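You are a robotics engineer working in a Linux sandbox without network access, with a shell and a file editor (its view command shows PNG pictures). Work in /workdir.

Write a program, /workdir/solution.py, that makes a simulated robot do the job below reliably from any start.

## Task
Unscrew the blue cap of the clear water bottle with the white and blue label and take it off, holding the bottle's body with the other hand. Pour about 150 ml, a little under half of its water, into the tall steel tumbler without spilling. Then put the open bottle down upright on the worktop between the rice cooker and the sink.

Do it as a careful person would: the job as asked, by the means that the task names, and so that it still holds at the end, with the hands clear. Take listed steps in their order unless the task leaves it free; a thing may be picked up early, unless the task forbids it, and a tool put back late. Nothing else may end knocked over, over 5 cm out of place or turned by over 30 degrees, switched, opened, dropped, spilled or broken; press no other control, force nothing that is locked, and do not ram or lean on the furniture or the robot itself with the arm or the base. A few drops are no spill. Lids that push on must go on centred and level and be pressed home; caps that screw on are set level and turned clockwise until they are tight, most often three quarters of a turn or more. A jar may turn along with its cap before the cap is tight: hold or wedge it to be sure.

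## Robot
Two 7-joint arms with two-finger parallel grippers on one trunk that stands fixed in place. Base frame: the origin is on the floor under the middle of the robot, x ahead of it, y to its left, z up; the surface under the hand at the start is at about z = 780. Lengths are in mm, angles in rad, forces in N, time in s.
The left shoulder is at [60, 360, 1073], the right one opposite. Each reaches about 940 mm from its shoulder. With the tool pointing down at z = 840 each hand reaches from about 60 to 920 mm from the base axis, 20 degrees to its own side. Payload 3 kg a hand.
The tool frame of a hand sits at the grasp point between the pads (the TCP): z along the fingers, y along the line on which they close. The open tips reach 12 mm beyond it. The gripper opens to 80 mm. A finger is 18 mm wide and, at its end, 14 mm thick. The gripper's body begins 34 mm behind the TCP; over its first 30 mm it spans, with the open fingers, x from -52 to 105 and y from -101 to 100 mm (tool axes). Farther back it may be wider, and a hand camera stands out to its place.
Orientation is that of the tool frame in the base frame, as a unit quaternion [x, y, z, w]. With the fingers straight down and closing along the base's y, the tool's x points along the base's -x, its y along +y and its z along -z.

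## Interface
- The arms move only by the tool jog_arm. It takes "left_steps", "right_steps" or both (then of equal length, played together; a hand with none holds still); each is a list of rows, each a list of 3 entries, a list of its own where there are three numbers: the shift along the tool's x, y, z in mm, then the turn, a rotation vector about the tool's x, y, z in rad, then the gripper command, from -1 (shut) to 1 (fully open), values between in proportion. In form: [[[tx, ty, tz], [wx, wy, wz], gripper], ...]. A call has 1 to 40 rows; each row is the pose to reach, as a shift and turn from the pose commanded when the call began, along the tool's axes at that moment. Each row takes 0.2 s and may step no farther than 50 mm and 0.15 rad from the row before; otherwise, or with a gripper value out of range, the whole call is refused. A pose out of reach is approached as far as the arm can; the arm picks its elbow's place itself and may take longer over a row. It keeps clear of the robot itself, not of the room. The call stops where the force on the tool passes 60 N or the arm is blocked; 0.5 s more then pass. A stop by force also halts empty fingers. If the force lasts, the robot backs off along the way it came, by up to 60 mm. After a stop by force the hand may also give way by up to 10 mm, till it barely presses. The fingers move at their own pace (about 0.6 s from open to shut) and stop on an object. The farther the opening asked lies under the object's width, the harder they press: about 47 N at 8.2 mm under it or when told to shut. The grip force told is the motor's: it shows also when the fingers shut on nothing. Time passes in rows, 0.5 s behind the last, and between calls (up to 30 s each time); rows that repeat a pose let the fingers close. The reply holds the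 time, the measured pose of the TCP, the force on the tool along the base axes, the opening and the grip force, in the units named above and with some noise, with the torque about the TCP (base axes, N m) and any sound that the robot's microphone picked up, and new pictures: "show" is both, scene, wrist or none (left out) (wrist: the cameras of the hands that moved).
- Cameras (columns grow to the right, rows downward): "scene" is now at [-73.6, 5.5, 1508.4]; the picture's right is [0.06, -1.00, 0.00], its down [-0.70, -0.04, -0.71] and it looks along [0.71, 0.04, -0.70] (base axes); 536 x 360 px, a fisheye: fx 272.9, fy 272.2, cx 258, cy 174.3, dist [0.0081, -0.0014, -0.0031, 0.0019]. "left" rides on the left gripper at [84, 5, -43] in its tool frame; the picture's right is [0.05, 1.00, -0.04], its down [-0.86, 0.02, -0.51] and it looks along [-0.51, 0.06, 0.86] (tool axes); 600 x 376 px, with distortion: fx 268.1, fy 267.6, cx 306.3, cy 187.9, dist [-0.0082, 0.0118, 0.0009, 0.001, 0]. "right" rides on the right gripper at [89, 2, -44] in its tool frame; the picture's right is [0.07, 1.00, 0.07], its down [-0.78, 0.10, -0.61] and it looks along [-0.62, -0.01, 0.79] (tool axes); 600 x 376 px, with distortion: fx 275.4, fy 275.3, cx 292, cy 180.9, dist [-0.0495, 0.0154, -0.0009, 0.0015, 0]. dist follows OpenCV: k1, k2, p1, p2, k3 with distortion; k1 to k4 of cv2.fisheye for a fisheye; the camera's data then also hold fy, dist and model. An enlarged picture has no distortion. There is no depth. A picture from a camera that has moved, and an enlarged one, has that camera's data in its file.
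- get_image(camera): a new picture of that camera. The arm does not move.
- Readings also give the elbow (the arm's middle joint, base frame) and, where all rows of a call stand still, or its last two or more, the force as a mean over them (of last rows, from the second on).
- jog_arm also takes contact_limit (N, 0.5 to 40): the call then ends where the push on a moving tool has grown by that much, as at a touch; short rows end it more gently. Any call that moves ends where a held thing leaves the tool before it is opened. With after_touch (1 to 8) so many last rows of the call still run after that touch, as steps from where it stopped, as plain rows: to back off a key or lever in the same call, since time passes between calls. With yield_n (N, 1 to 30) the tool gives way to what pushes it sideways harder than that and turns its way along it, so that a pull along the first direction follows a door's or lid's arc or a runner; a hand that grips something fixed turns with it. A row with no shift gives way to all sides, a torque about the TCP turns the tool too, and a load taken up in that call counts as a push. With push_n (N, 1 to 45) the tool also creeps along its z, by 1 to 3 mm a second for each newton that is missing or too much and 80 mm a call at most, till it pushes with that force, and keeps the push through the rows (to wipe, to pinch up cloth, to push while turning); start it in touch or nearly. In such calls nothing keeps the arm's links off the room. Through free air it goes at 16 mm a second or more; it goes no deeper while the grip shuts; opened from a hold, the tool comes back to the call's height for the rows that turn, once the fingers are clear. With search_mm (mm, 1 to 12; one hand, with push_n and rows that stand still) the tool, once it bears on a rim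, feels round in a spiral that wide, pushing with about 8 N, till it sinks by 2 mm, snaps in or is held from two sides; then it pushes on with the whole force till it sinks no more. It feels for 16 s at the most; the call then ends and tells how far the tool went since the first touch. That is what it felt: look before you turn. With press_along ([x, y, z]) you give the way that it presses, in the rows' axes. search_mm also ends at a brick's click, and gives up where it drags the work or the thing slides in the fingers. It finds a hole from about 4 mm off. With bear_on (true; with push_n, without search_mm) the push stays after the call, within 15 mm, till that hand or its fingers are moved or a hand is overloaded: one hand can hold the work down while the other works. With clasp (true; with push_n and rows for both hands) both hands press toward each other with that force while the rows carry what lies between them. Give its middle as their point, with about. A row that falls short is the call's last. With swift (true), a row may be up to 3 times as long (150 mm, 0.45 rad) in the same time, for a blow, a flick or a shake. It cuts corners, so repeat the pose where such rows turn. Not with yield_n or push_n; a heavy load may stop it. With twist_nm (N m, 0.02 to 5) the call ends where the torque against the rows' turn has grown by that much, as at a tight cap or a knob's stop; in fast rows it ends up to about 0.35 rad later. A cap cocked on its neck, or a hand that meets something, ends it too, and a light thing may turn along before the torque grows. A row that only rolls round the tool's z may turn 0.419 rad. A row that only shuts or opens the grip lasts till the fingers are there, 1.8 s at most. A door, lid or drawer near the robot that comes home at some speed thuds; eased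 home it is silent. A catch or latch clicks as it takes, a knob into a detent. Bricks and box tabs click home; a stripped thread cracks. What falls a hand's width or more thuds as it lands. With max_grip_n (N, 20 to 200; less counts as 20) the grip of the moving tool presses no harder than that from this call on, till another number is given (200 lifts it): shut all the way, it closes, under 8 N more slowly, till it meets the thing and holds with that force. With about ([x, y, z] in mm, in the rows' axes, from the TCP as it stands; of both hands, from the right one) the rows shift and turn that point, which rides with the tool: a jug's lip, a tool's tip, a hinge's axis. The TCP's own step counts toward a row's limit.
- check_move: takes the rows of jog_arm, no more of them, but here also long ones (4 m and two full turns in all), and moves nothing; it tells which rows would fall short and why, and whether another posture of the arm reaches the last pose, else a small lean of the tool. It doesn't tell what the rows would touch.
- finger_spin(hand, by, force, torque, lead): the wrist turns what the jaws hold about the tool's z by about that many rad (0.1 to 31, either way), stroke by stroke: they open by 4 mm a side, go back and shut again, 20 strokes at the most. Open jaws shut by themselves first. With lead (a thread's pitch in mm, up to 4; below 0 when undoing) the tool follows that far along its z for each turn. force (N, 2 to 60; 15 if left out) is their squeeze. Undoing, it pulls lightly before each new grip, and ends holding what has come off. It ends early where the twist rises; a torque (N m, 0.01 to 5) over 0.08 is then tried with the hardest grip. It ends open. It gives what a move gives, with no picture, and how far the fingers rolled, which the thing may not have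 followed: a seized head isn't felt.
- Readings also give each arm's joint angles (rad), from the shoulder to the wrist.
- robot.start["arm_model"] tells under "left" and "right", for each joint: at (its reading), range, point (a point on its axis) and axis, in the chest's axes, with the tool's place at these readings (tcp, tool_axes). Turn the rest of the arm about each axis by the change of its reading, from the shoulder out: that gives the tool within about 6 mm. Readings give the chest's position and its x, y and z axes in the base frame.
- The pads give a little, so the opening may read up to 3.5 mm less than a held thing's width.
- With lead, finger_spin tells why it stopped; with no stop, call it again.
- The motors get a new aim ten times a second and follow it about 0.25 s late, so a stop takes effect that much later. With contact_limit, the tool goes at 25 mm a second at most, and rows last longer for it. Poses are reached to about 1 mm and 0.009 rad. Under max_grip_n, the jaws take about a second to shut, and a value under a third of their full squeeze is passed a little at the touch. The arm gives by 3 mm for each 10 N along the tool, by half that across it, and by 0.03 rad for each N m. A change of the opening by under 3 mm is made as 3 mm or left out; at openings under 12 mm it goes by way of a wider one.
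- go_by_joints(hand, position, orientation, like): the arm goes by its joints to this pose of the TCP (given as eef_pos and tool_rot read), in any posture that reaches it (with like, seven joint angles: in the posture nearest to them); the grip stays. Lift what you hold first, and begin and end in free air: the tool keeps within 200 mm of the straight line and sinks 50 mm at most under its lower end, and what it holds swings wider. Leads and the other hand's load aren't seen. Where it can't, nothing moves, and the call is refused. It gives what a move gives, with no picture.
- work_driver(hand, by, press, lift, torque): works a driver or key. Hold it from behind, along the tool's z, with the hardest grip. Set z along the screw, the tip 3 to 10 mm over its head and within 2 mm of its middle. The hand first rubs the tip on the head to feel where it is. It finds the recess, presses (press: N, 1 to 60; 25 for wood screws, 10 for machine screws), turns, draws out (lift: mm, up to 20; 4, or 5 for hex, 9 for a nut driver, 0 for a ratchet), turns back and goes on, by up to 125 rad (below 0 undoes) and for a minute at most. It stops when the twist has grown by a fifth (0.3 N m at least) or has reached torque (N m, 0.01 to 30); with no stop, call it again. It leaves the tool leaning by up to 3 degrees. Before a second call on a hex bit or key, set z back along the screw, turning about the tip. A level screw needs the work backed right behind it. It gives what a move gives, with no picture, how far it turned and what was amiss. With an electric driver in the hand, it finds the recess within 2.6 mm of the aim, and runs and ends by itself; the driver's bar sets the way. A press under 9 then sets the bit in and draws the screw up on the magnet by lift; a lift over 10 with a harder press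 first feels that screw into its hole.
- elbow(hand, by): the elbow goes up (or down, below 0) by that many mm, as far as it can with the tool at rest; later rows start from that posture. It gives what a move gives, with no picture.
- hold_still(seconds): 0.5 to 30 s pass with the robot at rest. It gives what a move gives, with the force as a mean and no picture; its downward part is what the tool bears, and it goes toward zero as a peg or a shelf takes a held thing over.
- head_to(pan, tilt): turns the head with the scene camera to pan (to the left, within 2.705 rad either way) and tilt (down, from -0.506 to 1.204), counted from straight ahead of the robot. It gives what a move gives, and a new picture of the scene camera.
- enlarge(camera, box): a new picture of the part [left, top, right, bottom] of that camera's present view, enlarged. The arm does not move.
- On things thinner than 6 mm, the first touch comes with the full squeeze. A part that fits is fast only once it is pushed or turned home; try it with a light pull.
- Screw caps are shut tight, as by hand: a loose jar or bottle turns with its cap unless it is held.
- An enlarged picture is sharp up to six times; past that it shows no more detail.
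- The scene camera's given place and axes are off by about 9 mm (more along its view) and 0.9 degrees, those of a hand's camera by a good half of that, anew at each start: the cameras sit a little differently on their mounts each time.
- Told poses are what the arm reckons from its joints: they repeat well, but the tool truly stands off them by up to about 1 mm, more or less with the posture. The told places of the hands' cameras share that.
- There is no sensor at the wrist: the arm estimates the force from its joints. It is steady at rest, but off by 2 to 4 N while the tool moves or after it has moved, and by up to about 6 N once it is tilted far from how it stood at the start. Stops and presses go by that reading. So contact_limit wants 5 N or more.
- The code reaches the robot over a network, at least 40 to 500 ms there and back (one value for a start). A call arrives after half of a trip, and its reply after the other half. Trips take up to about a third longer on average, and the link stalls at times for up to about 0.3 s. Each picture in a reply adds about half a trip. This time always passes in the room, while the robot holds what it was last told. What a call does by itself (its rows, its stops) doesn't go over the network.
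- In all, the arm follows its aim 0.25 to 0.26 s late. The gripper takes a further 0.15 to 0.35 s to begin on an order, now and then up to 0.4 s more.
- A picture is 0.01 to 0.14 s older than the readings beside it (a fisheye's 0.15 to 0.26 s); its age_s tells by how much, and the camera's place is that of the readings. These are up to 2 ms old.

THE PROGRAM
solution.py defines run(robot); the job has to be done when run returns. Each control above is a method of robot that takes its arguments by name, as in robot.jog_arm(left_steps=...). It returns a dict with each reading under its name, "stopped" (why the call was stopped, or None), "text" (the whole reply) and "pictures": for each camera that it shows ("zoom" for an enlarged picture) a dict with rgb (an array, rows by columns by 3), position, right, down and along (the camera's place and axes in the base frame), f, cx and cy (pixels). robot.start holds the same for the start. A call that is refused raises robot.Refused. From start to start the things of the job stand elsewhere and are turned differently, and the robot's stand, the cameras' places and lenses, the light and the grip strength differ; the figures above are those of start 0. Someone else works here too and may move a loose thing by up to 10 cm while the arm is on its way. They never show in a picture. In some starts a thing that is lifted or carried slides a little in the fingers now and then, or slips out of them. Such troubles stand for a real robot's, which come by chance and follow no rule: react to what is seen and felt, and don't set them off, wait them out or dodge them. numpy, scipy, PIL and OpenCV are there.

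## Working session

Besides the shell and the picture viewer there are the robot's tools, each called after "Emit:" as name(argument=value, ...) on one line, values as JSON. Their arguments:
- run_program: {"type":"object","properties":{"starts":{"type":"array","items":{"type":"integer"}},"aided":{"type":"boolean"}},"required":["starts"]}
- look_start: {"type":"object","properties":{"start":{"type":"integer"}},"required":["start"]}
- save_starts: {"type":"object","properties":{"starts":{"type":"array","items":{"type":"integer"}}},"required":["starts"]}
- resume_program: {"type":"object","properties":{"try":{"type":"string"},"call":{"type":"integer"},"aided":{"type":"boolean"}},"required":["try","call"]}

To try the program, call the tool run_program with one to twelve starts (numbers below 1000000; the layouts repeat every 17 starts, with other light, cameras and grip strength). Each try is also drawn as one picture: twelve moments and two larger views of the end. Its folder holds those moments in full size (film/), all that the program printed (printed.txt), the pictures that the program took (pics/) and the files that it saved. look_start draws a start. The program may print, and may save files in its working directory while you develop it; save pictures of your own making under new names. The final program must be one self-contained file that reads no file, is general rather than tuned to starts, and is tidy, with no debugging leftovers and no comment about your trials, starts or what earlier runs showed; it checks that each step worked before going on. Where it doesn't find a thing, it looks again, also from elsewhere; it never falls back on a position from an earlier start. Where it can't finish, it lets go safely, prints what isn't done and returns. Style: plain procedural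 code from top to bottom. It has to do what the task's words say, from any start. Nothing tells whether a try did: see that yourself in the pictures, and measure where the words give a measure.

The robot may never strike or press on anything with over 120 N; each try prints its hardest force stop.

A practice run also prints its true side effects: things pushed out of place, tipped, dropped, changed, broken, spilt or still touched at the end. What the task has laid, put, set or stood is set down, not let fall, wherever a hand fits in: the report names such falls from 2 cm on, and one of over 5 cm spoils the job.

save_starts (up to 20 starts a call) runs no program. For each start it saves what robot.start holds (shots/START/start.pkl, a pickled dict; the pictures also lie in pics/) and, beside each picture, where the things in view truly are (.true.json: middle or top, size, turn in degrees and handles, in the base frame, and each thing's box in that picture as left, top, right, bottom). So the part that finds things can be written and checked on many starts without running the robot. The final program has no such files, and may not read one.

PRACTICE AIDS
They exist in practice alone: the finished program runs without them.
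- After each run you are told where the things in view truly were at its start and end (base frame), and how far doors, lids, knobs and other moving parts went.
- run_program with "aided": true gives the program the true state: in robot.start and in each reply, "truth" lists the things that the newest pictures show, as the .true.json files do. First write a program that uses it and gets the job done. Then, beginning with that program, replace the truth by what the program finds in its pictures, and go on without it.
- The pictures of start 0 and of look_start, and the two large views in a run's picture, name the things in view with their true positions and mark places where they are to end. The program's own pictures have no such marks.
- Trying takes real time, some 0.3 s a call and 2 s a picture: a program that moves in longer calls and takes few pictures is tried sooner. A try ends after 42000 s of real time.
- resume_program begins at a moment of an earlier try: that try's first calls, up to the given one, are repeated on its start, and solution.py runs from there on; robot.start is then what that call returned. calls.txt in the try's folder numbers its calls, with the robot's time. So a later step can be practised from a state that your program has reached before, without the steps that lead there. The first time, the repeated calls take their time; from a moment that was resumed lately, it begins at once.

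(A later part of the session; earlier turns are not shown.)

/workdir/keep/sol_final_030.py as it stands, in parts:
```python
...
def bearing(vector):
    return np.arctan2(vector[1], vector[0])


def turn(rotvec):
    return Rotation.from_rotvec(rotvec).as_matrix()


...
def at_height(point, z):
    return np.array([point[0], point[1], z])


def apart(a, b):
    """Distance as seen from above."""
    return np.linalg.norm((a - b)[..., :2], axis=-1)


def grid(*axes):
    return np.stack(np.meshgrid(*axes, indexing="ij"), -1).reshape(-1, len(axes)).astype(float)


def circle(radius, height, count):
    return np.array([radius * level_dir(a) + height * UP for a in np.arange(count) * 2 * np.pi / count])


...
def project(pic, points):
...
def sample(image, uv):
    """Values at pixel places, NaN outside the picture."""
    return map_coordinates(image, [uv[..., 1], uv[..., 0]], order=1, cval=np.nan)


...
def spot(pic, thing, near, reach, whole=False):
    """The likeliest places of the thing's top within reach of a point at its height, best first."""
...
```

View /workdir/pics/ends_a.png

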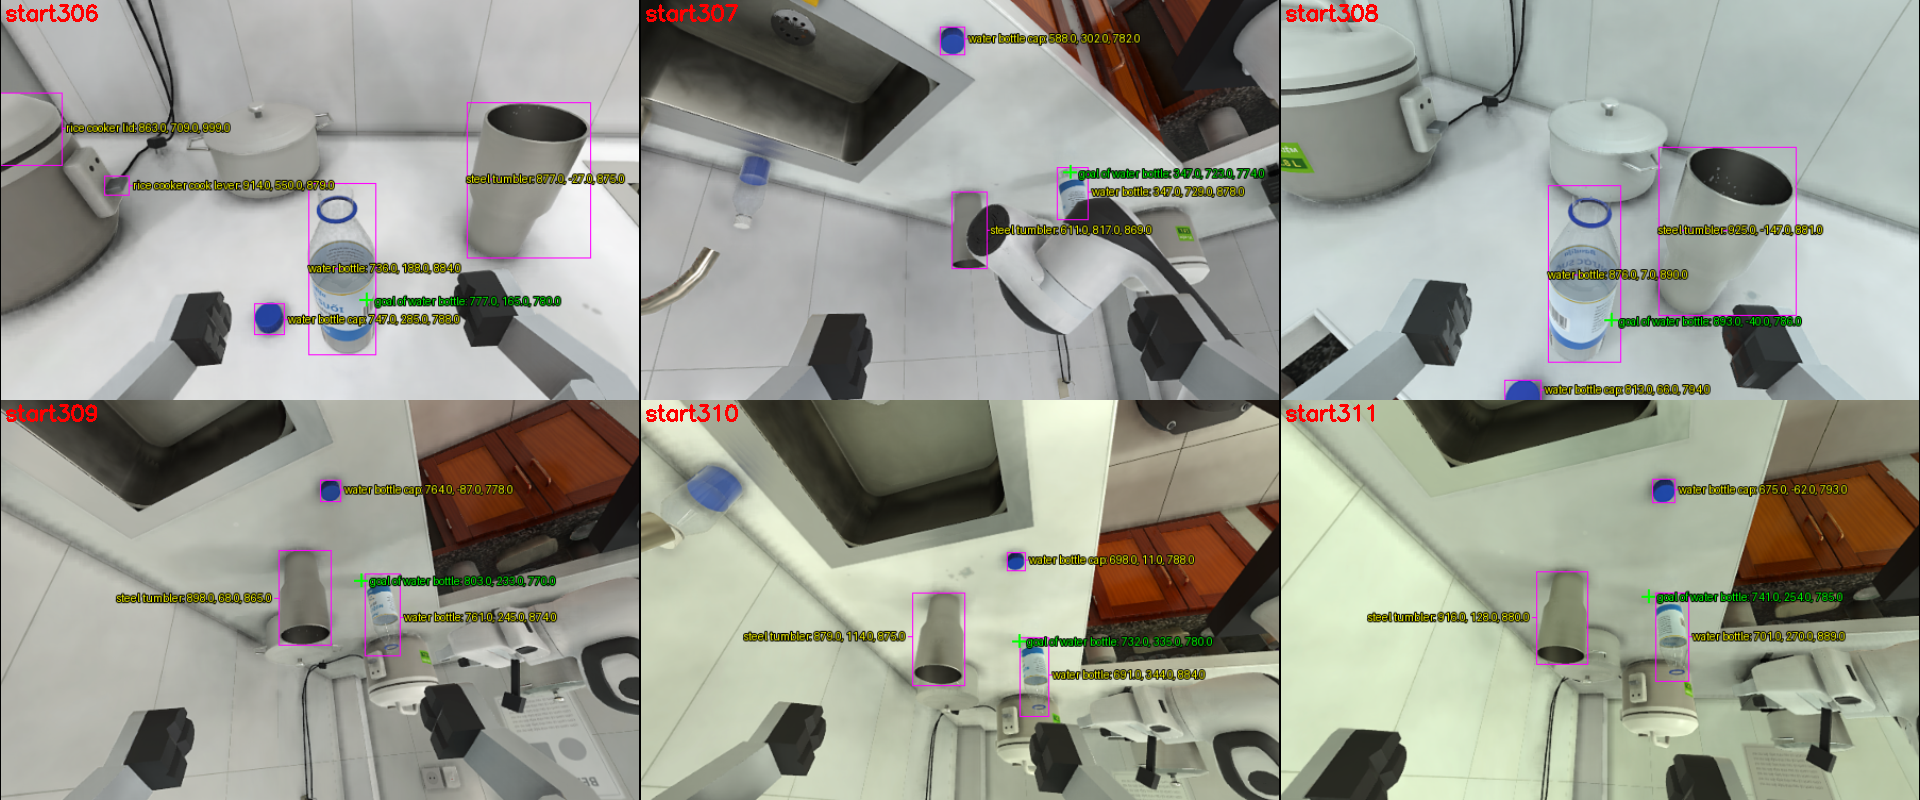

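View /workdir/pics/ends_b.png

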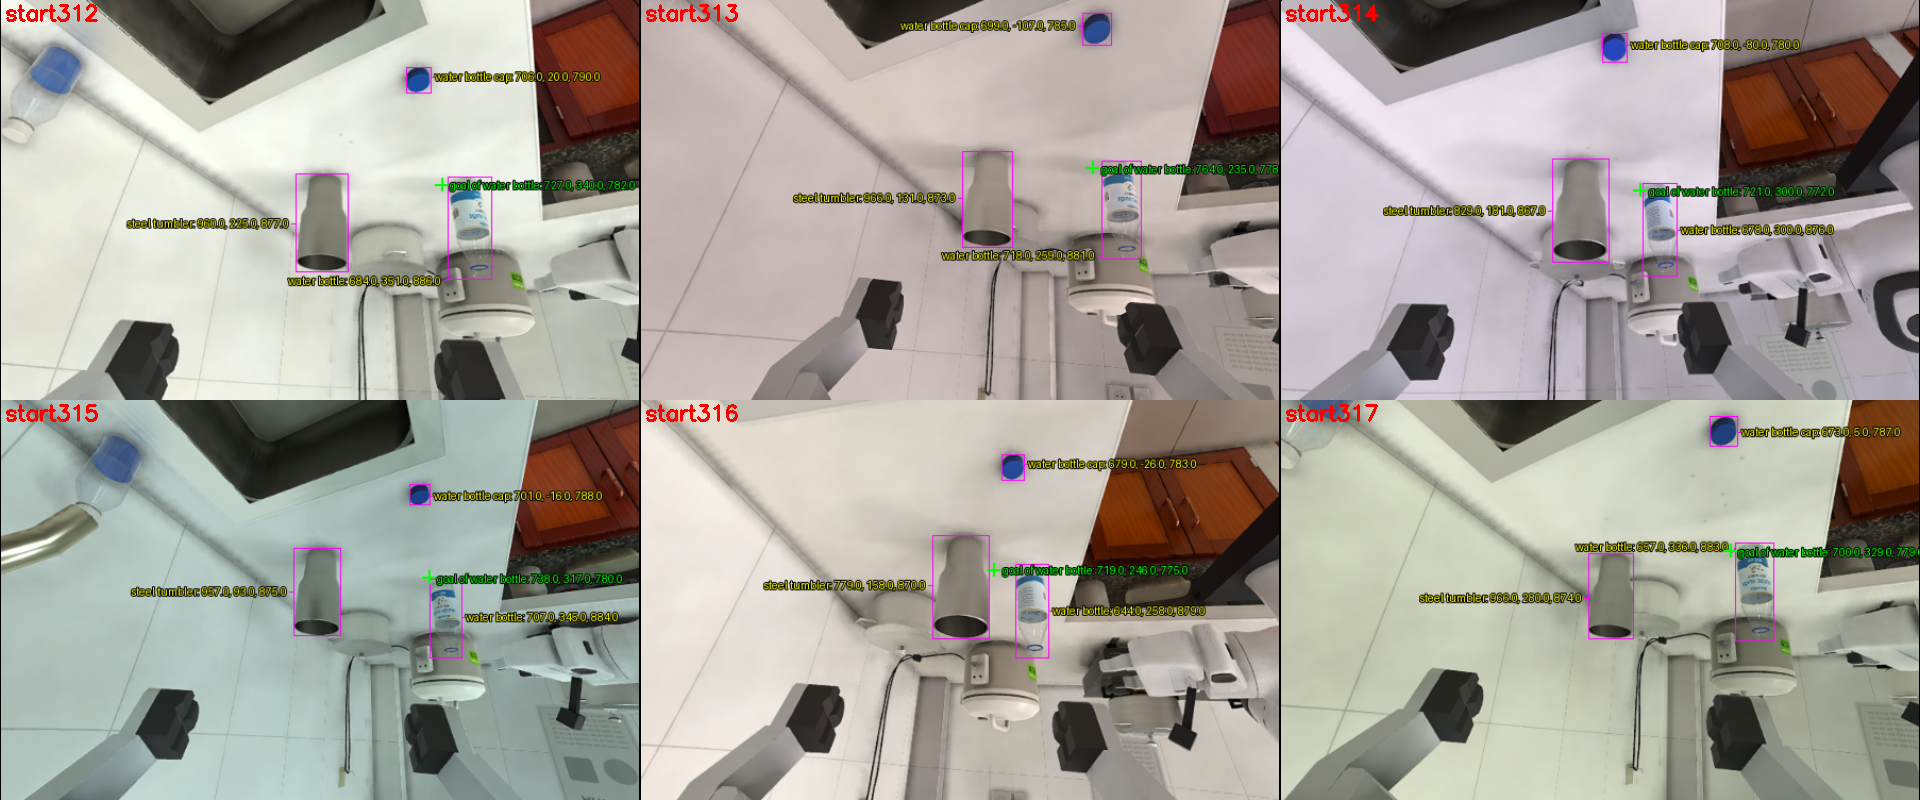

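```bash
cd /workdir && cmp solution.py runs/030_start310/solution.py && python3 - <<'E'
import cv2,numpy as np
ims=[]
for s in (310,312,317,309):
    im=cv2.imread(f'runs/030_start{s}/film.png')[600:,640:]
    c=im[40:260,200:500]
    c=cv2.resize(c,None,fx=3,fy=3,interpolation=cv2.INTER_CUBIC); cv2.putText(c,str(s),(5,25),0,.9,(0,0,255),2); ims.append(c)
cv2.imwrite('pics/drops030.png',np.vstack([np.hstack(ims[:2]),np.hstack(ims[2:])]))
E
cat runs/030_start310/calls.txt | sed -n 60,113p | cut -c1-150; ls runs/030_start310/pics | grep png | tail -30
```

```text
60 43.5 s jog_arm
61 68.5 s finger_spin
62 70.4 s jog_arm
63 73.1 s jog_arm
64 74.6 s jog_arm
65 76.2 s hold_still
66 76.4 s get_image
67 80.7 s jog_arm
68 82.4 s hold_still
69 82.6 s get_image
70 83.8 s jog_arm
71 87.5 s jog_arm
72 90.9 s jog_arm
73 93.5 s jog_arm
74 95.2 s jog_arm
75 95.4 s get_image
76 96.5 s jog_arm
77 96.7 s get_image
78 98.4 s jog_arm
79 100.9 s jog_arm
80 101.0 s get_image
81 101.3 s enlarge
82 102.7 s jog_arm
83 104.3 s hold_still
84 104.5 s get_image
85 108.0 s jog_arm
86 109.7 s hold_still
87 109.8 s get_image
88 110.4 s get_image
89 110.6 s get_image
90 110.9 s enlarge
91 113.7 s jog_arm
92 113.8 s get_image
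93 114.1 s enlarge
94 116.0 s jog_arm
95 124.5 s jog_arm
96 128.2 s jog_arm
97 129.9 s hold_still
98 130.1 s get_image
99 130.7 s get_image
100 131.0 s enlarge
101 133.4 s jog_arm
102 135.1 s hold_still
103 135.3 s get_image
104 138.1 s jog_arm
105 141.7 s jog_arm
106 147.0 s jog_arm
107 147.1 s get_image
108 148.8 s jog_arm
109 149.0 s get_image
110 151.1 s jog_arm
111 153.5 s jog_arm
112 153.7 s get_image
113 154.0 s enlarge
049_zoom.png
052_right.png
053_zoom.png
055_left.png
057_left.png
060_right.png
061_zoom.png
063_right.png
064_zoom.png
073_left.png
077_left.png
085_right.png
087_right.png
091_right.png
092_zoom.png
095_left.png
099_left.png
100_left.png
101_right.png
102_zoom.png
104_right.png
106_zoom.png
112_left.png
113_right.png
114_zoom.png
118_left.png
123_left.png
125_left.png
129_left.png
130_zoom.png
```

View /workdir/pics/drops030.png

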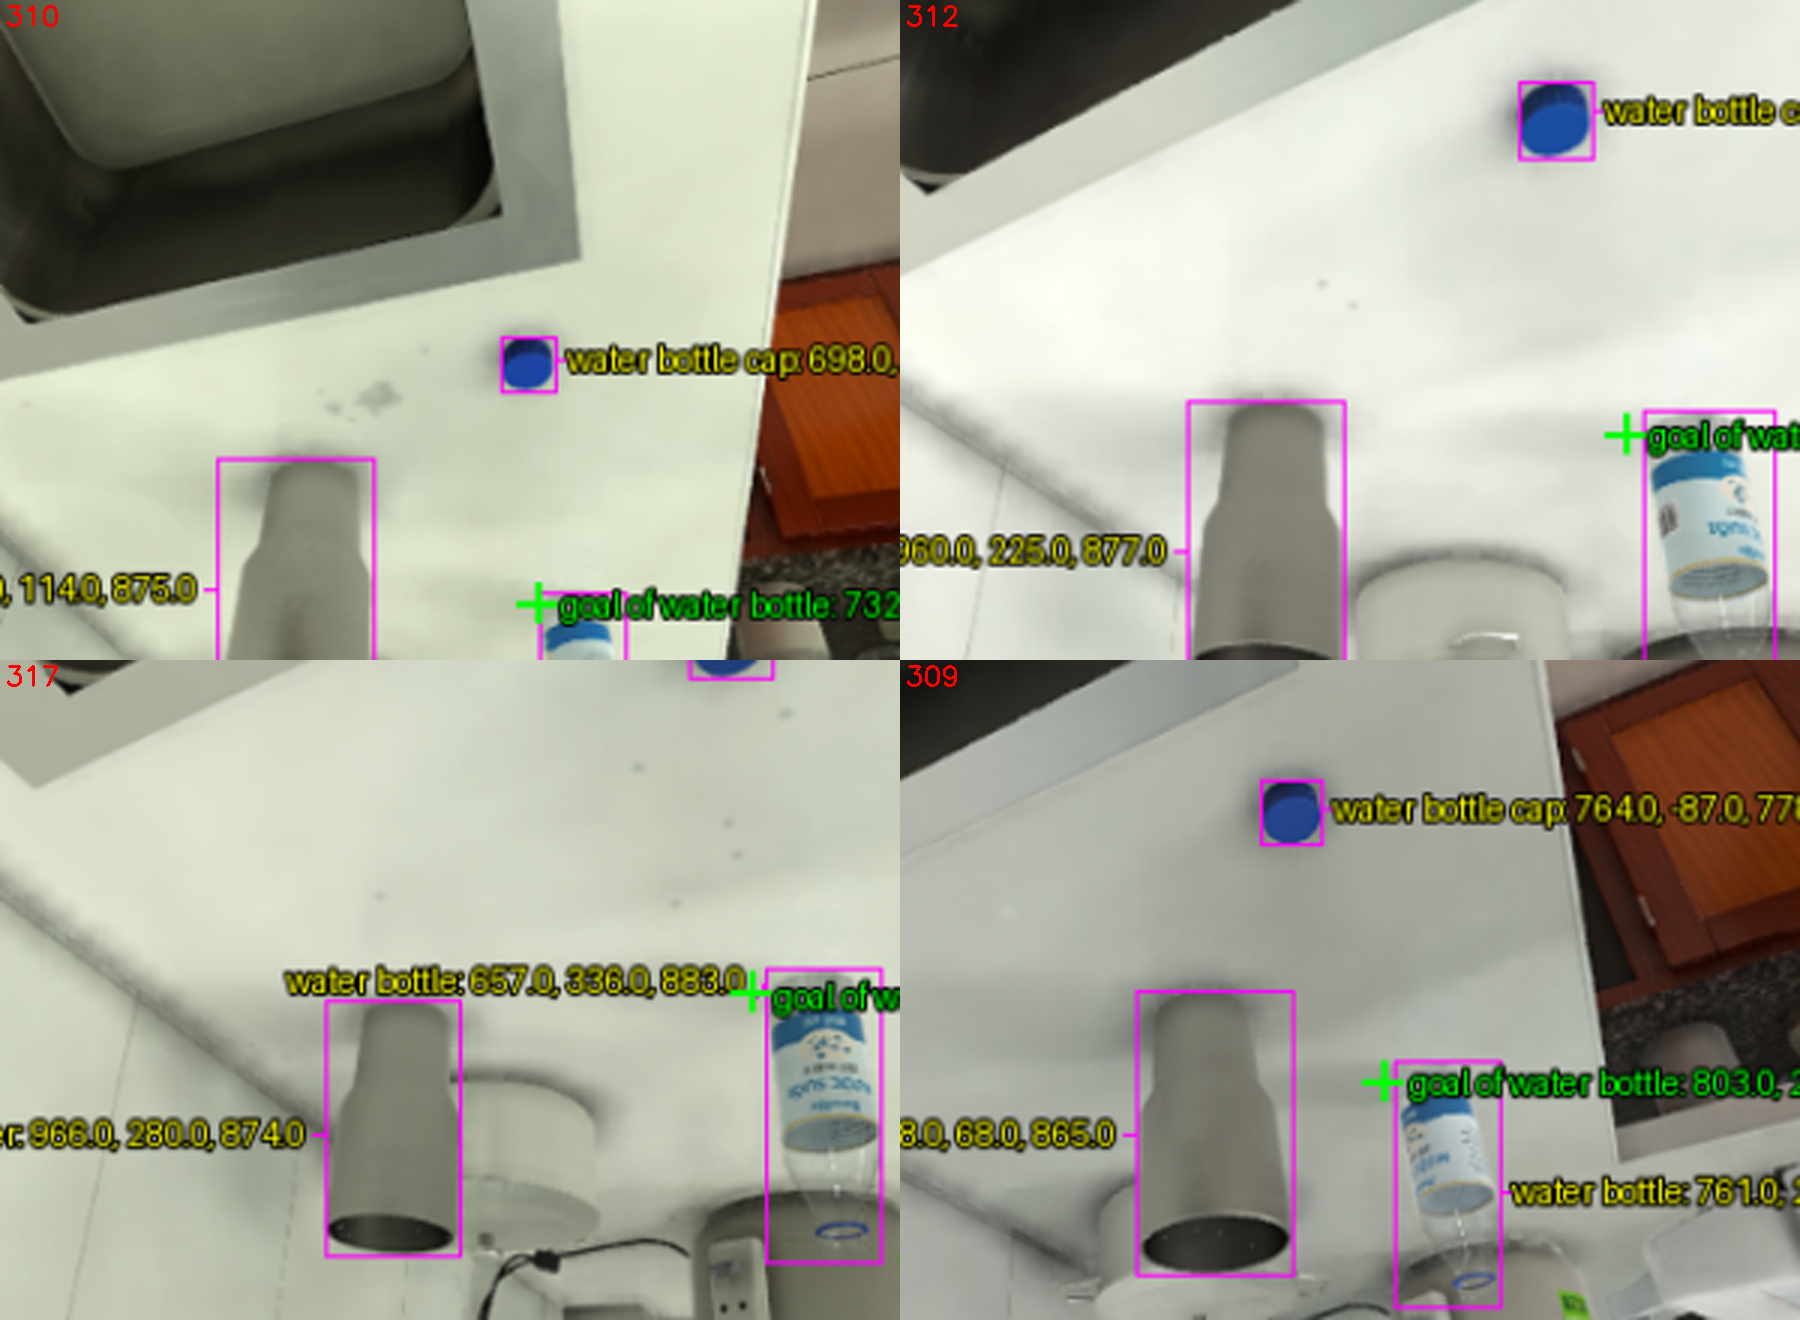

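View /workdir/runs/030_start310/film.png

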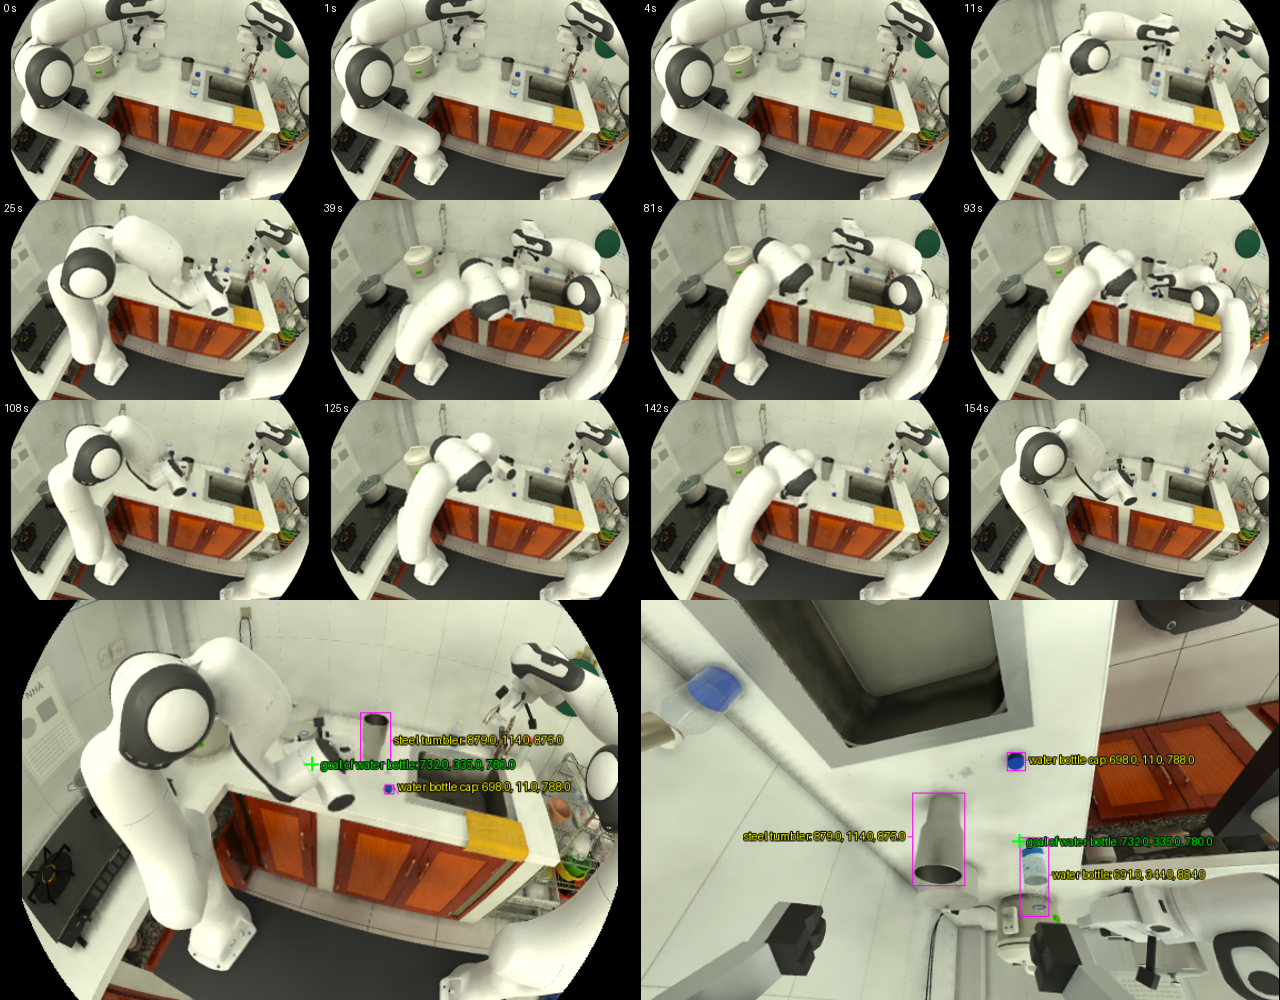

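```bash
cd /workdir && python3 - <<'E'
import cv2,numpy as np,glob
rows=[]
for s in (310,312,317):
    fs=sorted(glob.glob(f'runs/030_start{s}/pics/*_right.png'))
    print(s,[f.split('/')[-1] for f in fs])
    r=[]
    for f in (fs[-4],fs[-2],fs[-1]):
        im=cv2.imread(f)[20:260,150:470]
        c=cv2.resize(im,None,fx=2,fy=2,interpolation=cv2.INTER_CUBIC); cv2.putText(c,f'{s} {f.split("/")[-1]}',(5,25),0,.8,(0,0,255),2); r.append(c)
    rows.append(np.hstack(r))
cv2.imwrite('pics/drops030b.png',np.vstack(rows))
E
```

```text
310 ['000_right.png', '010_right.png', '012_right.png', '041_right.png', '043_right.png', '052_right.png', '060_right.png', '063_right.png', '085_right.png', '087_right.png', '091_right.png', '101_right.png', '104_right.png', '113_right.png']
312 ['000_right.png', '010_right.png', '012_right.png', '040_right.png', '042_right.png', '050_right.png', '059_right.png', '062_right.png', '084_right.png', '086_right.png', '090_right.png', '101_right.png', '105_right.png', '113_right.png']
317 ['000_right.png', '008_right.png', '010_right.png', '037_right.png', '039_right.png', '049_right.png', '057_right.png', '060_right.png', '082_right.png', '084_right.png', '088_right.png', '098_right.png', '101_right.png', '110_right.png']
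```

View /workdir/pics/drops030b.png

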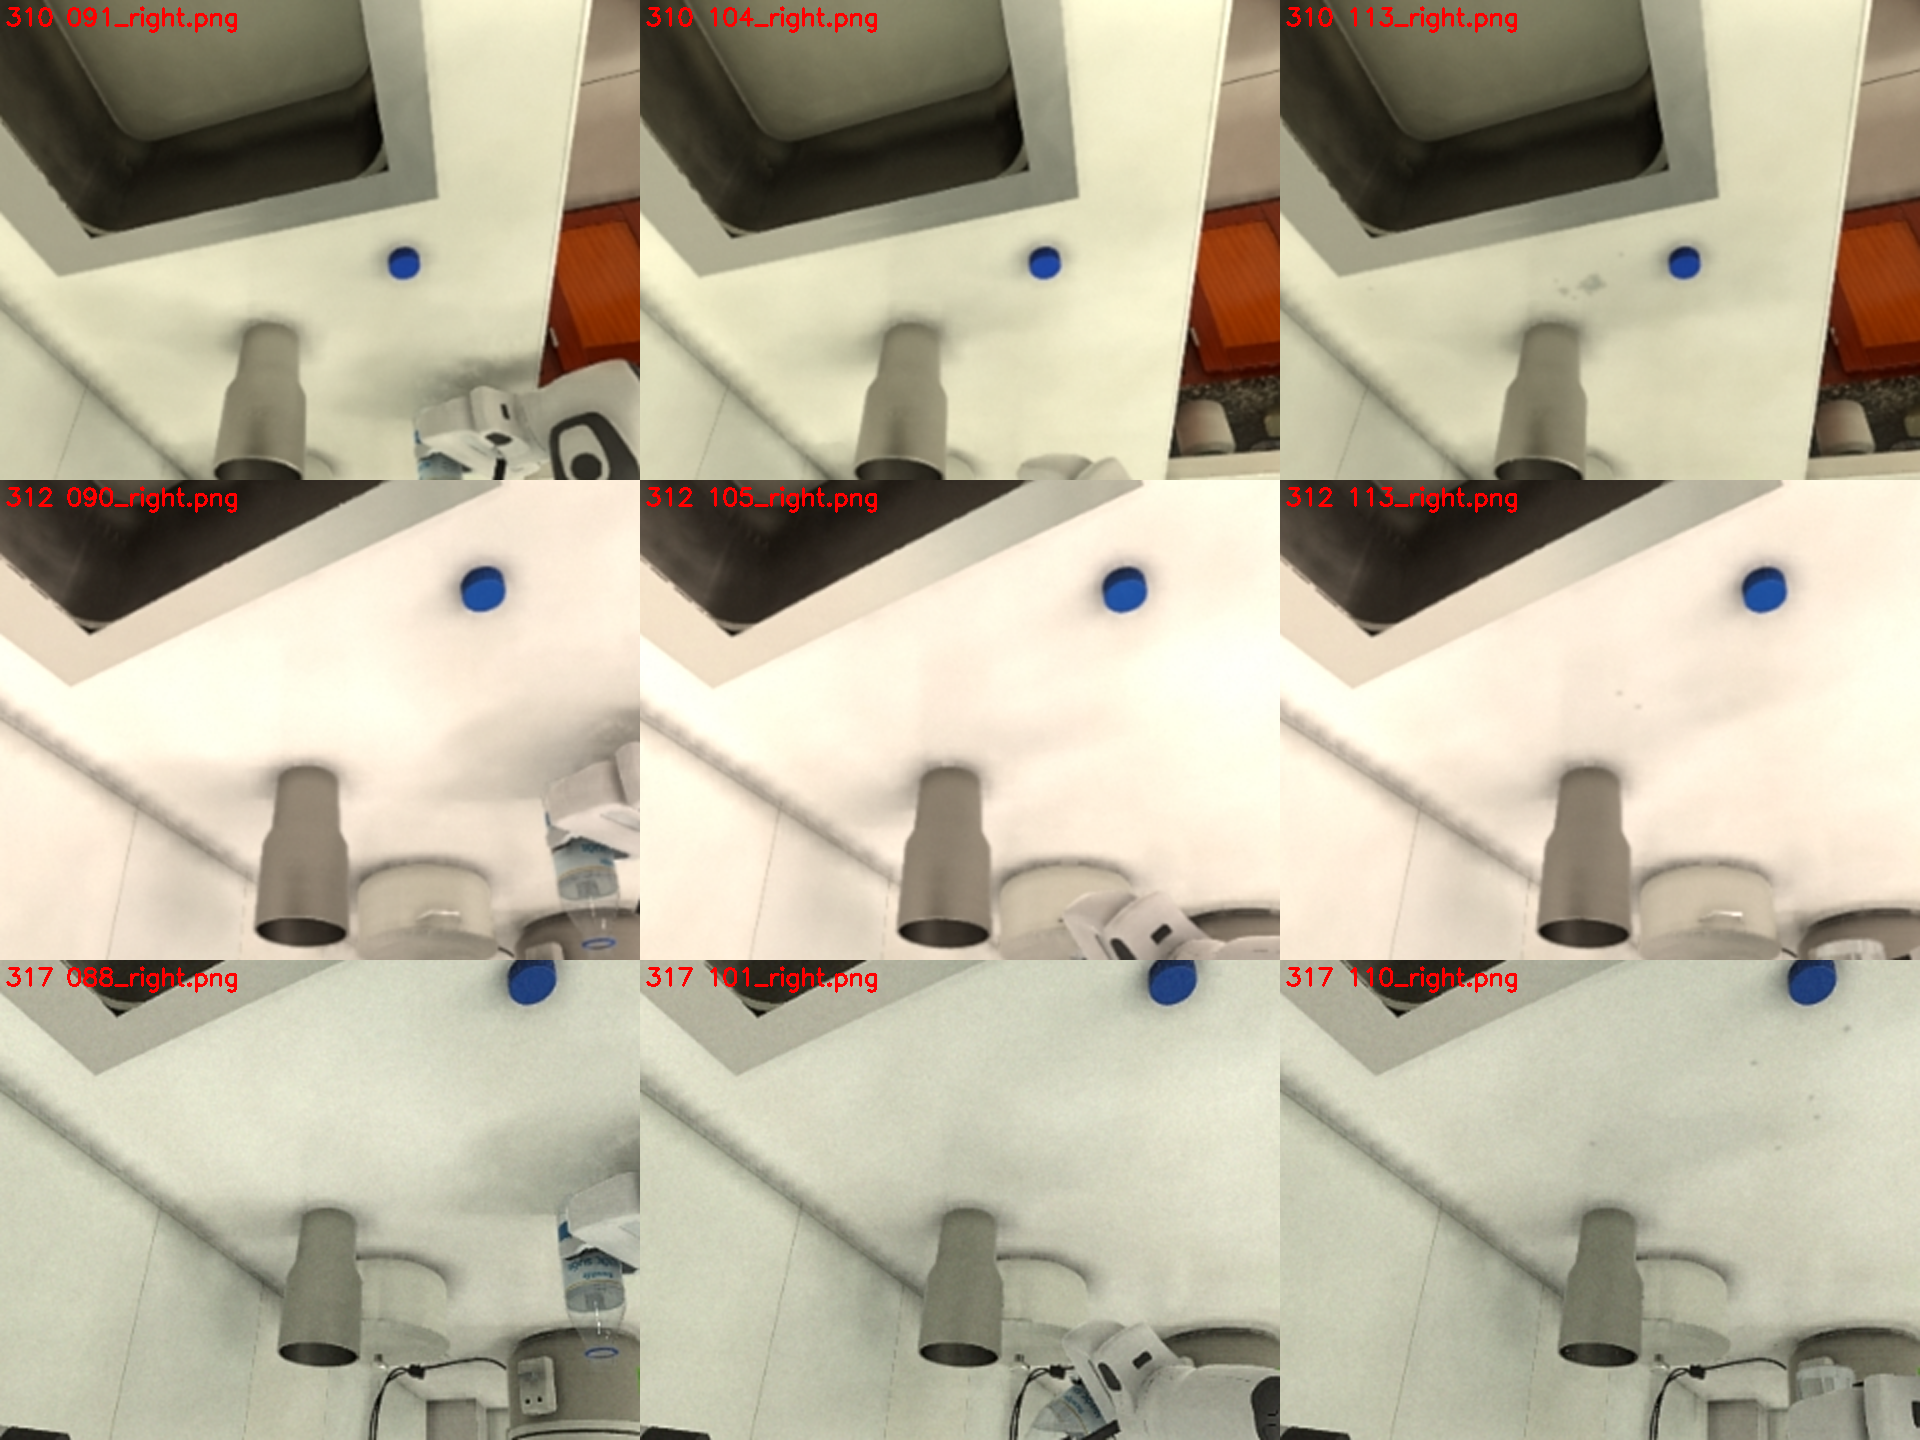

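```bash
cd /workdir && cat runs/030_start310/pics/113_right.json; echo; cat runs/030_start310/pics/112_left.json; echo; ls dev; ls runs | sed 's/_.*//' | uniq -c | tr '\n' ' '; cat dev/devtail.py | head -80; grep -n "# DEV" src/*.py | cut -c1-200
```

```text
{"position": [690.2, -368.7, 1189.9], "right": [-0.9568, 0.2847, -0.0581], "down": [0.1227, 0.5772, 0.8073], "along": [0.2634, 0.7654, -0.5873], "f": 255.8, "cx": 296.1, "cy": 199.3, "fy": 255.8, "dist": [-0.0259, 0.0109, 0.0006, 0.001, 0], "model": "radial", "age_s": 0.088}
{"position": [599.1, 195.8, 1152.5], "right": [0.4986, -0.8665, 0.0231], "down": [-0.4164, -0.2627, -0.8704], "along": [0.7602, 0.4244, -0.4919], "f": 287.7, "cx": 297.7, "cy": 189.9, "fy": 288.0, "dist": [-0.0222, 0.0097, 0.0003, -0.0007, 0], "model": "radial", "age_s": 0.096}
build.py
calib.py
calib2.py
collect.py
common.py
devtail.py
ed.py
ends.py
exp1.py
exp2.py
exp3.py
exp_cling.py
f1.txt
faults.py
flow.py
gaps.py
geo.py
kin.py
lev0.py
lg.py
lib0.py
mkfault.py
mock.py
mont.py
ortho.py
pol.py
prof.py
reach1.py
reach2.py
st.py
t_coarse.py
t_room.py
t_water.py
widths.py
      1 003       1 004       1 005       1 006       1 007       2 010       1 011       8 012       3 013       1 014      12 015       1 016       1 017      12 018       1 019       1 020       1 021       1 022       1 023       1 024       1 025      12 026      12 027      12 028      12 029      12 030 

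np.set_printoptions(precision=2, suppress=True, linewidth=220)
TRUTH = {}
def report(job, camera, thing, guess, top):
    name = "steel tumbler" if thing == "tumbler" else "water bottle"
    t = TRUTH.get(name)
    ref = np.zeros(3) if t is None else np.array(t["centre"]) + UP * (95 if thing == "tumbler" else 108)
    if thing == "cap" and "water bottle cap" in TRUTH: ref = np.array(TRUTH["water bottle cap"]["centre"]) + 8 * UP
    sd = np.sqrt(np.diag(job.beliefs[0][2]))[SLOT[thing]]
    if camera.startswith(" "): print("         -> err", (top - ref).round(1), "sd", sd.round(1))
    else: print("   look", camera, thing, "guess", (guess - ref).round(0), "fit", None if top is None else (top - ref).round(1))

class Spy:
    def __init__(self, robot):
        self.robot, self.start, self.Refused, self.n = robot, robot.start, robot.Refused, 0
        self.note(robot.start)
    def note(self, r):
        for t in r.get("truth", []):
            old = TRUTH.get(t["name"])
            TRUTH[t["name"]] = t
            if "centre" in t and (old is None or np.abs(np.array(old["centre"]) - t["centre"]).max() > 0.5 or old.get("tilt") != t.get("tilt")):
                print("      TRUTH", t["name"], t["centre"], "tilt", t.get("tilt"), "yaw", t.get("yaw"))
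    def __getattr__(self, name):
        def f(**a):
            import time
            self.n += 1; t0 = time.time()
            r = getattr(self.robot, name)(**a)
            if name not in ("get_image", "enlarge"):
                h = a.get("hand") or ("right" if "right_steps" in a else "left")
                extra = [l for l in r["text"].split("\n") if not l.startswith(("left_", "right_", "chest", "head pan", "time", "truth", "left joints", "right joints", "taken"))]
                print("#%d %s %s rows %d t=%s real %.0f" % (self.n, name, h, len(a.get(h + "_steps", [])), r.get("time"), time.time() - t0), r.get(h + "_eef_pos"), "q", np.array(r.get(h + "_joint angles")), "F", r.get(h + "_contact_force"), "w", r.get(h + "_grip_width"), r.get(h + "_gripper_force"), extra or "")
            self.note(r)
            return r
        return f
_run = run
MEAS = []
_weigh_in = weigh_in
def weigh_in(job, camera, pic, thing, top):
    import copy
    MEAS.append(dict(camera=camera, thing=thing, top=top, position=pic["position"], axes=camera_axes(pic), slot=job.beliefs[0][1][SLOT[camera]].copy(), truth=copy.deepcopy(TRUTH)))
    _weigh_in(job, camera, pic, thing, top)
def run(robot):
    import pickle
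    import contextlib
    with open("log.txt", "w", buffering=1) as log:
        try:
            with contextlib.redirect_stdout(log): _run(Spy(robot))
        finally: pickle.dump(MEAS, open("meas.pkl", "wb"))
    print("".join(l for l in open("log.txt") if l.startswith(("Done", "Not done", "Trouble"))))
src/c_water.py:39:    print("   water_line", (line - foot).round(1), round(line_score, 3), (water - foot).round(1), round(water_score, 3))  # DEV
src/c_water.py:44:    print("   depth", depths[shine.argmax()], shine.max().round(3), np.sort(shine[np.abs(depths - depths[shine.argmax()]) > 4])[-1].round(3))  # DEV
src/d_arms.py:93:    print("   choose", purpose, options[best].round(2), "ease %.2f best %.2f" % (ease[best], ease.max()))  # DEV
src/d_arms.py:94:    job.log.append((purpose, ease[best], options[best]))  # DEV
src/e_look.py:68:        report(job, camera, thing, guess, top)  # DEV
src/e_look.py:71:            report(job, "   ->", thing, guess, top_of(job, thing))  # DEV
src/e_look.py:73:    print("   look", camera, thing, "not seen")  # DEV
src/f_job.py:12:                           log=[],  # DEV
src/f_job.py:28:    print("   between", [(job.edge[0] + job.edge[1][:, 1] * y).round() for y in job.between])  # DEV
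src/f_job.py:79:    print("   swing_in", options[best], ease[best].round(2), ease.max().round(2), grasps[best].round(2))  # DEV
src/f_job.py:80:    job.log.append(("swing", ease[best], options[best]))  # DEV
src/f_job.py:136:    print("   held", job.foot.round(1), "squint", job.squint.round(1), "level %.1f ml %.0f" % (job.level, job.full))  # DEV
src/f_job.py:152:            print("   gauge", job.foot.round(1), "seat", np.degrees(rotvec(job.seat)).round(1), "level %.1f poured %.0f" % (job.level, poured(job)))  # DEV
src/f_job.py:392:        print("   cling", before.sum(), (before & blue_at_fingers(job, hand)).sum() / before.sum())  # DEV
src/f_job.py:413:    print("   tilts", np.degrees(tilts).round(1).tolist(), "caution", caution, "extra", job.extra_tilt)  # DEV
src/f_job.py:414:    if DRY: job.full += 150; tilts = np.radians([52, 52])  # DEV
```

```bash
cd /workdir && cat > dev/drops.py <<'E'
import sys,glob,json,cv2,numpy as np,importlib.util
sp=importlib.util.spec_from_file_location('S','/workdir/keep/sol_final_030.py'); S=importlib.util.module_from_spec(sp); sp.loader.exec_module(S)
def load(f):
    p=json.load(open(f[:-4]+'.json')); p={k:(np.array(v) if isinstance(v,list) else v) for k,v in p.items()}; p['rgb']=cv2.imread(f)[...,::-1]; p['n']=int(f.split('/')[-1][:3]); p['cam']=f.split('_')[-1][:-4]; return p
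tiles=[]
for run in sys.argv[1:]:
  for d in sorted(glob.glob(f'/workdir/runs/{run}_*')):
    st=int(d.split('start')[-1]); helper='left' if st%17 in (0,2) else 'right'; holder='right' if helper=='left' else 'left'
    P=[load(f) for f in sorted(glob.glob(d+'/pics/[0-9][0-9][0-9]_*.png')) if f.endswith(('_left.png','_right.png'))]
    hi=[p for p in P if p['cam']==holder and 1120<p['position'][2]<1200 and -0.7<p['along'][2]<-0.4 and p['n']>70]
    pairs=[(a,b) for a,b in zip(hi,hi[1:]) if np.linalg.norm(a['position']-b['position'])<4 and b['n']-a['n']>6]
    if not pairs: print(d,'none'); continue
    a,b=pairs[0]
    H=[p for p in P if p['cam']==helper]
    h0=[p for p in H if p['n']<b['n']][-1]; h1=[p for p in H if p['n']>b['n']][0]
    if np.linalg.norm(h0['position']-h1['position'])>1: print(d,'moved'); continue
    z=h0['position'][2]
    wt=b['position'][2]-372
    c=S.spot(h1,'tumbler',np.array([800,100,wt+190.]),900)
    c=S.spot(h1,'tumbler',min(c,key=lambda q:abs(S.apart(q,b['position'])-290)),40)[0]
    heading=S.bearing(b['along'])
    g=S.grid(np.arange(400,-400,-2),np.arange(400,-400,-2),[0])@S.turn(S.UP*heading).T+S.at_height(c,wt)
    def hp(p):
        l=p['rgb'].astype(np.float32).mean(2); l=cv2.GaussianBlur(l,(0,0),0.7); return l/cv2.medianBlur(l.astype(np.uint8),15).clip(20)
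    dd=np.minimum(hp(h1),1)-np.minimum(cv2.erode(hp(h0),np.ones((3,3))),1)
    uv=S.project(h1,g)
    v=np.nan_to_num(S.sample(dd,uv)).reshape(400,400); base=np.nan_to_num(S.sample(h1['rgb'].astype(np.float32).mean(2),uv)).reshape(400,400)
    im=np.dstack([base]*3).astype(np.uint8); im[(v<-0.025)&(base>130)]=(0,0,255)
    cv2.circle(im,(200,200),24,(0,160,0),1); cv2.line(im,(200,200),(int(200+50*np.sin(1.25)*(1 if holder=='left' else -1)),int(200-50*np.cos(1.25))),(255,0,0),1)
    cv2.putText(im,d.split('/')[-1],(5,18),0,.6,(0,128,255),2); tiles.append(im)
while len(tiles)%6: tiles.append(np.zeros_like(tiles[0]))
out=np.vstack([np.hstack(tiles[i:i+6]) for i in range(0,len(tiles),6)])
cv2.imwrite('/workdir/pics/dropmap.png',cv2.resize(out,None,fx=0.8,fy=0.8,interpolation=cv2.INTER_AREA))
E
python3 dev/drops.py 026 030; grep -H "choose pour" runs/029*/log.txt
```

```text
runs/029_start212/log.txt:   choose pour [0.75 1.25] ease 0.42 best 0.50
runs/029_start213/log.txt:   choose pour [0.75 1.25] ease 0.42 best 0.50
runs/029_start214/log.txt:   choose pour [0.9  1.25] ease 0.42 best 0.48
runs/029_start215/log.txt:   choose pour [0.75 1.25] ease 0.42 best 0.50
runs/029_start216/log.txt:   choose pour [0.75 1.25] ease 0.43 best 0.50
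runs/029_start219/log.txt:   choose pour [0.75 1.25] ease 0.43 best 0.50
runs/029_start221/log.txt:   choose pour [0.75 1.25] ease 0.40 best 0.50
runs/029_start222/log.txt:   choose pour [1.05 1.25] ease 0.40 best 0.50
runs/029_start223/log.txt:   choose pour [0.75 1.25] ease 0.42 best 0.50
runs/029_start239/log.txt:   choose pour [1.05 1.25] ease 0.43 best 0.50
runs/029_start27/log.txt:   choose pour [0.9  1.25] ease 0.40 best 0.50
runs/029_start30/log.txt:   choose pour [0.75 1.25] ease 0.44 best 0.50
```

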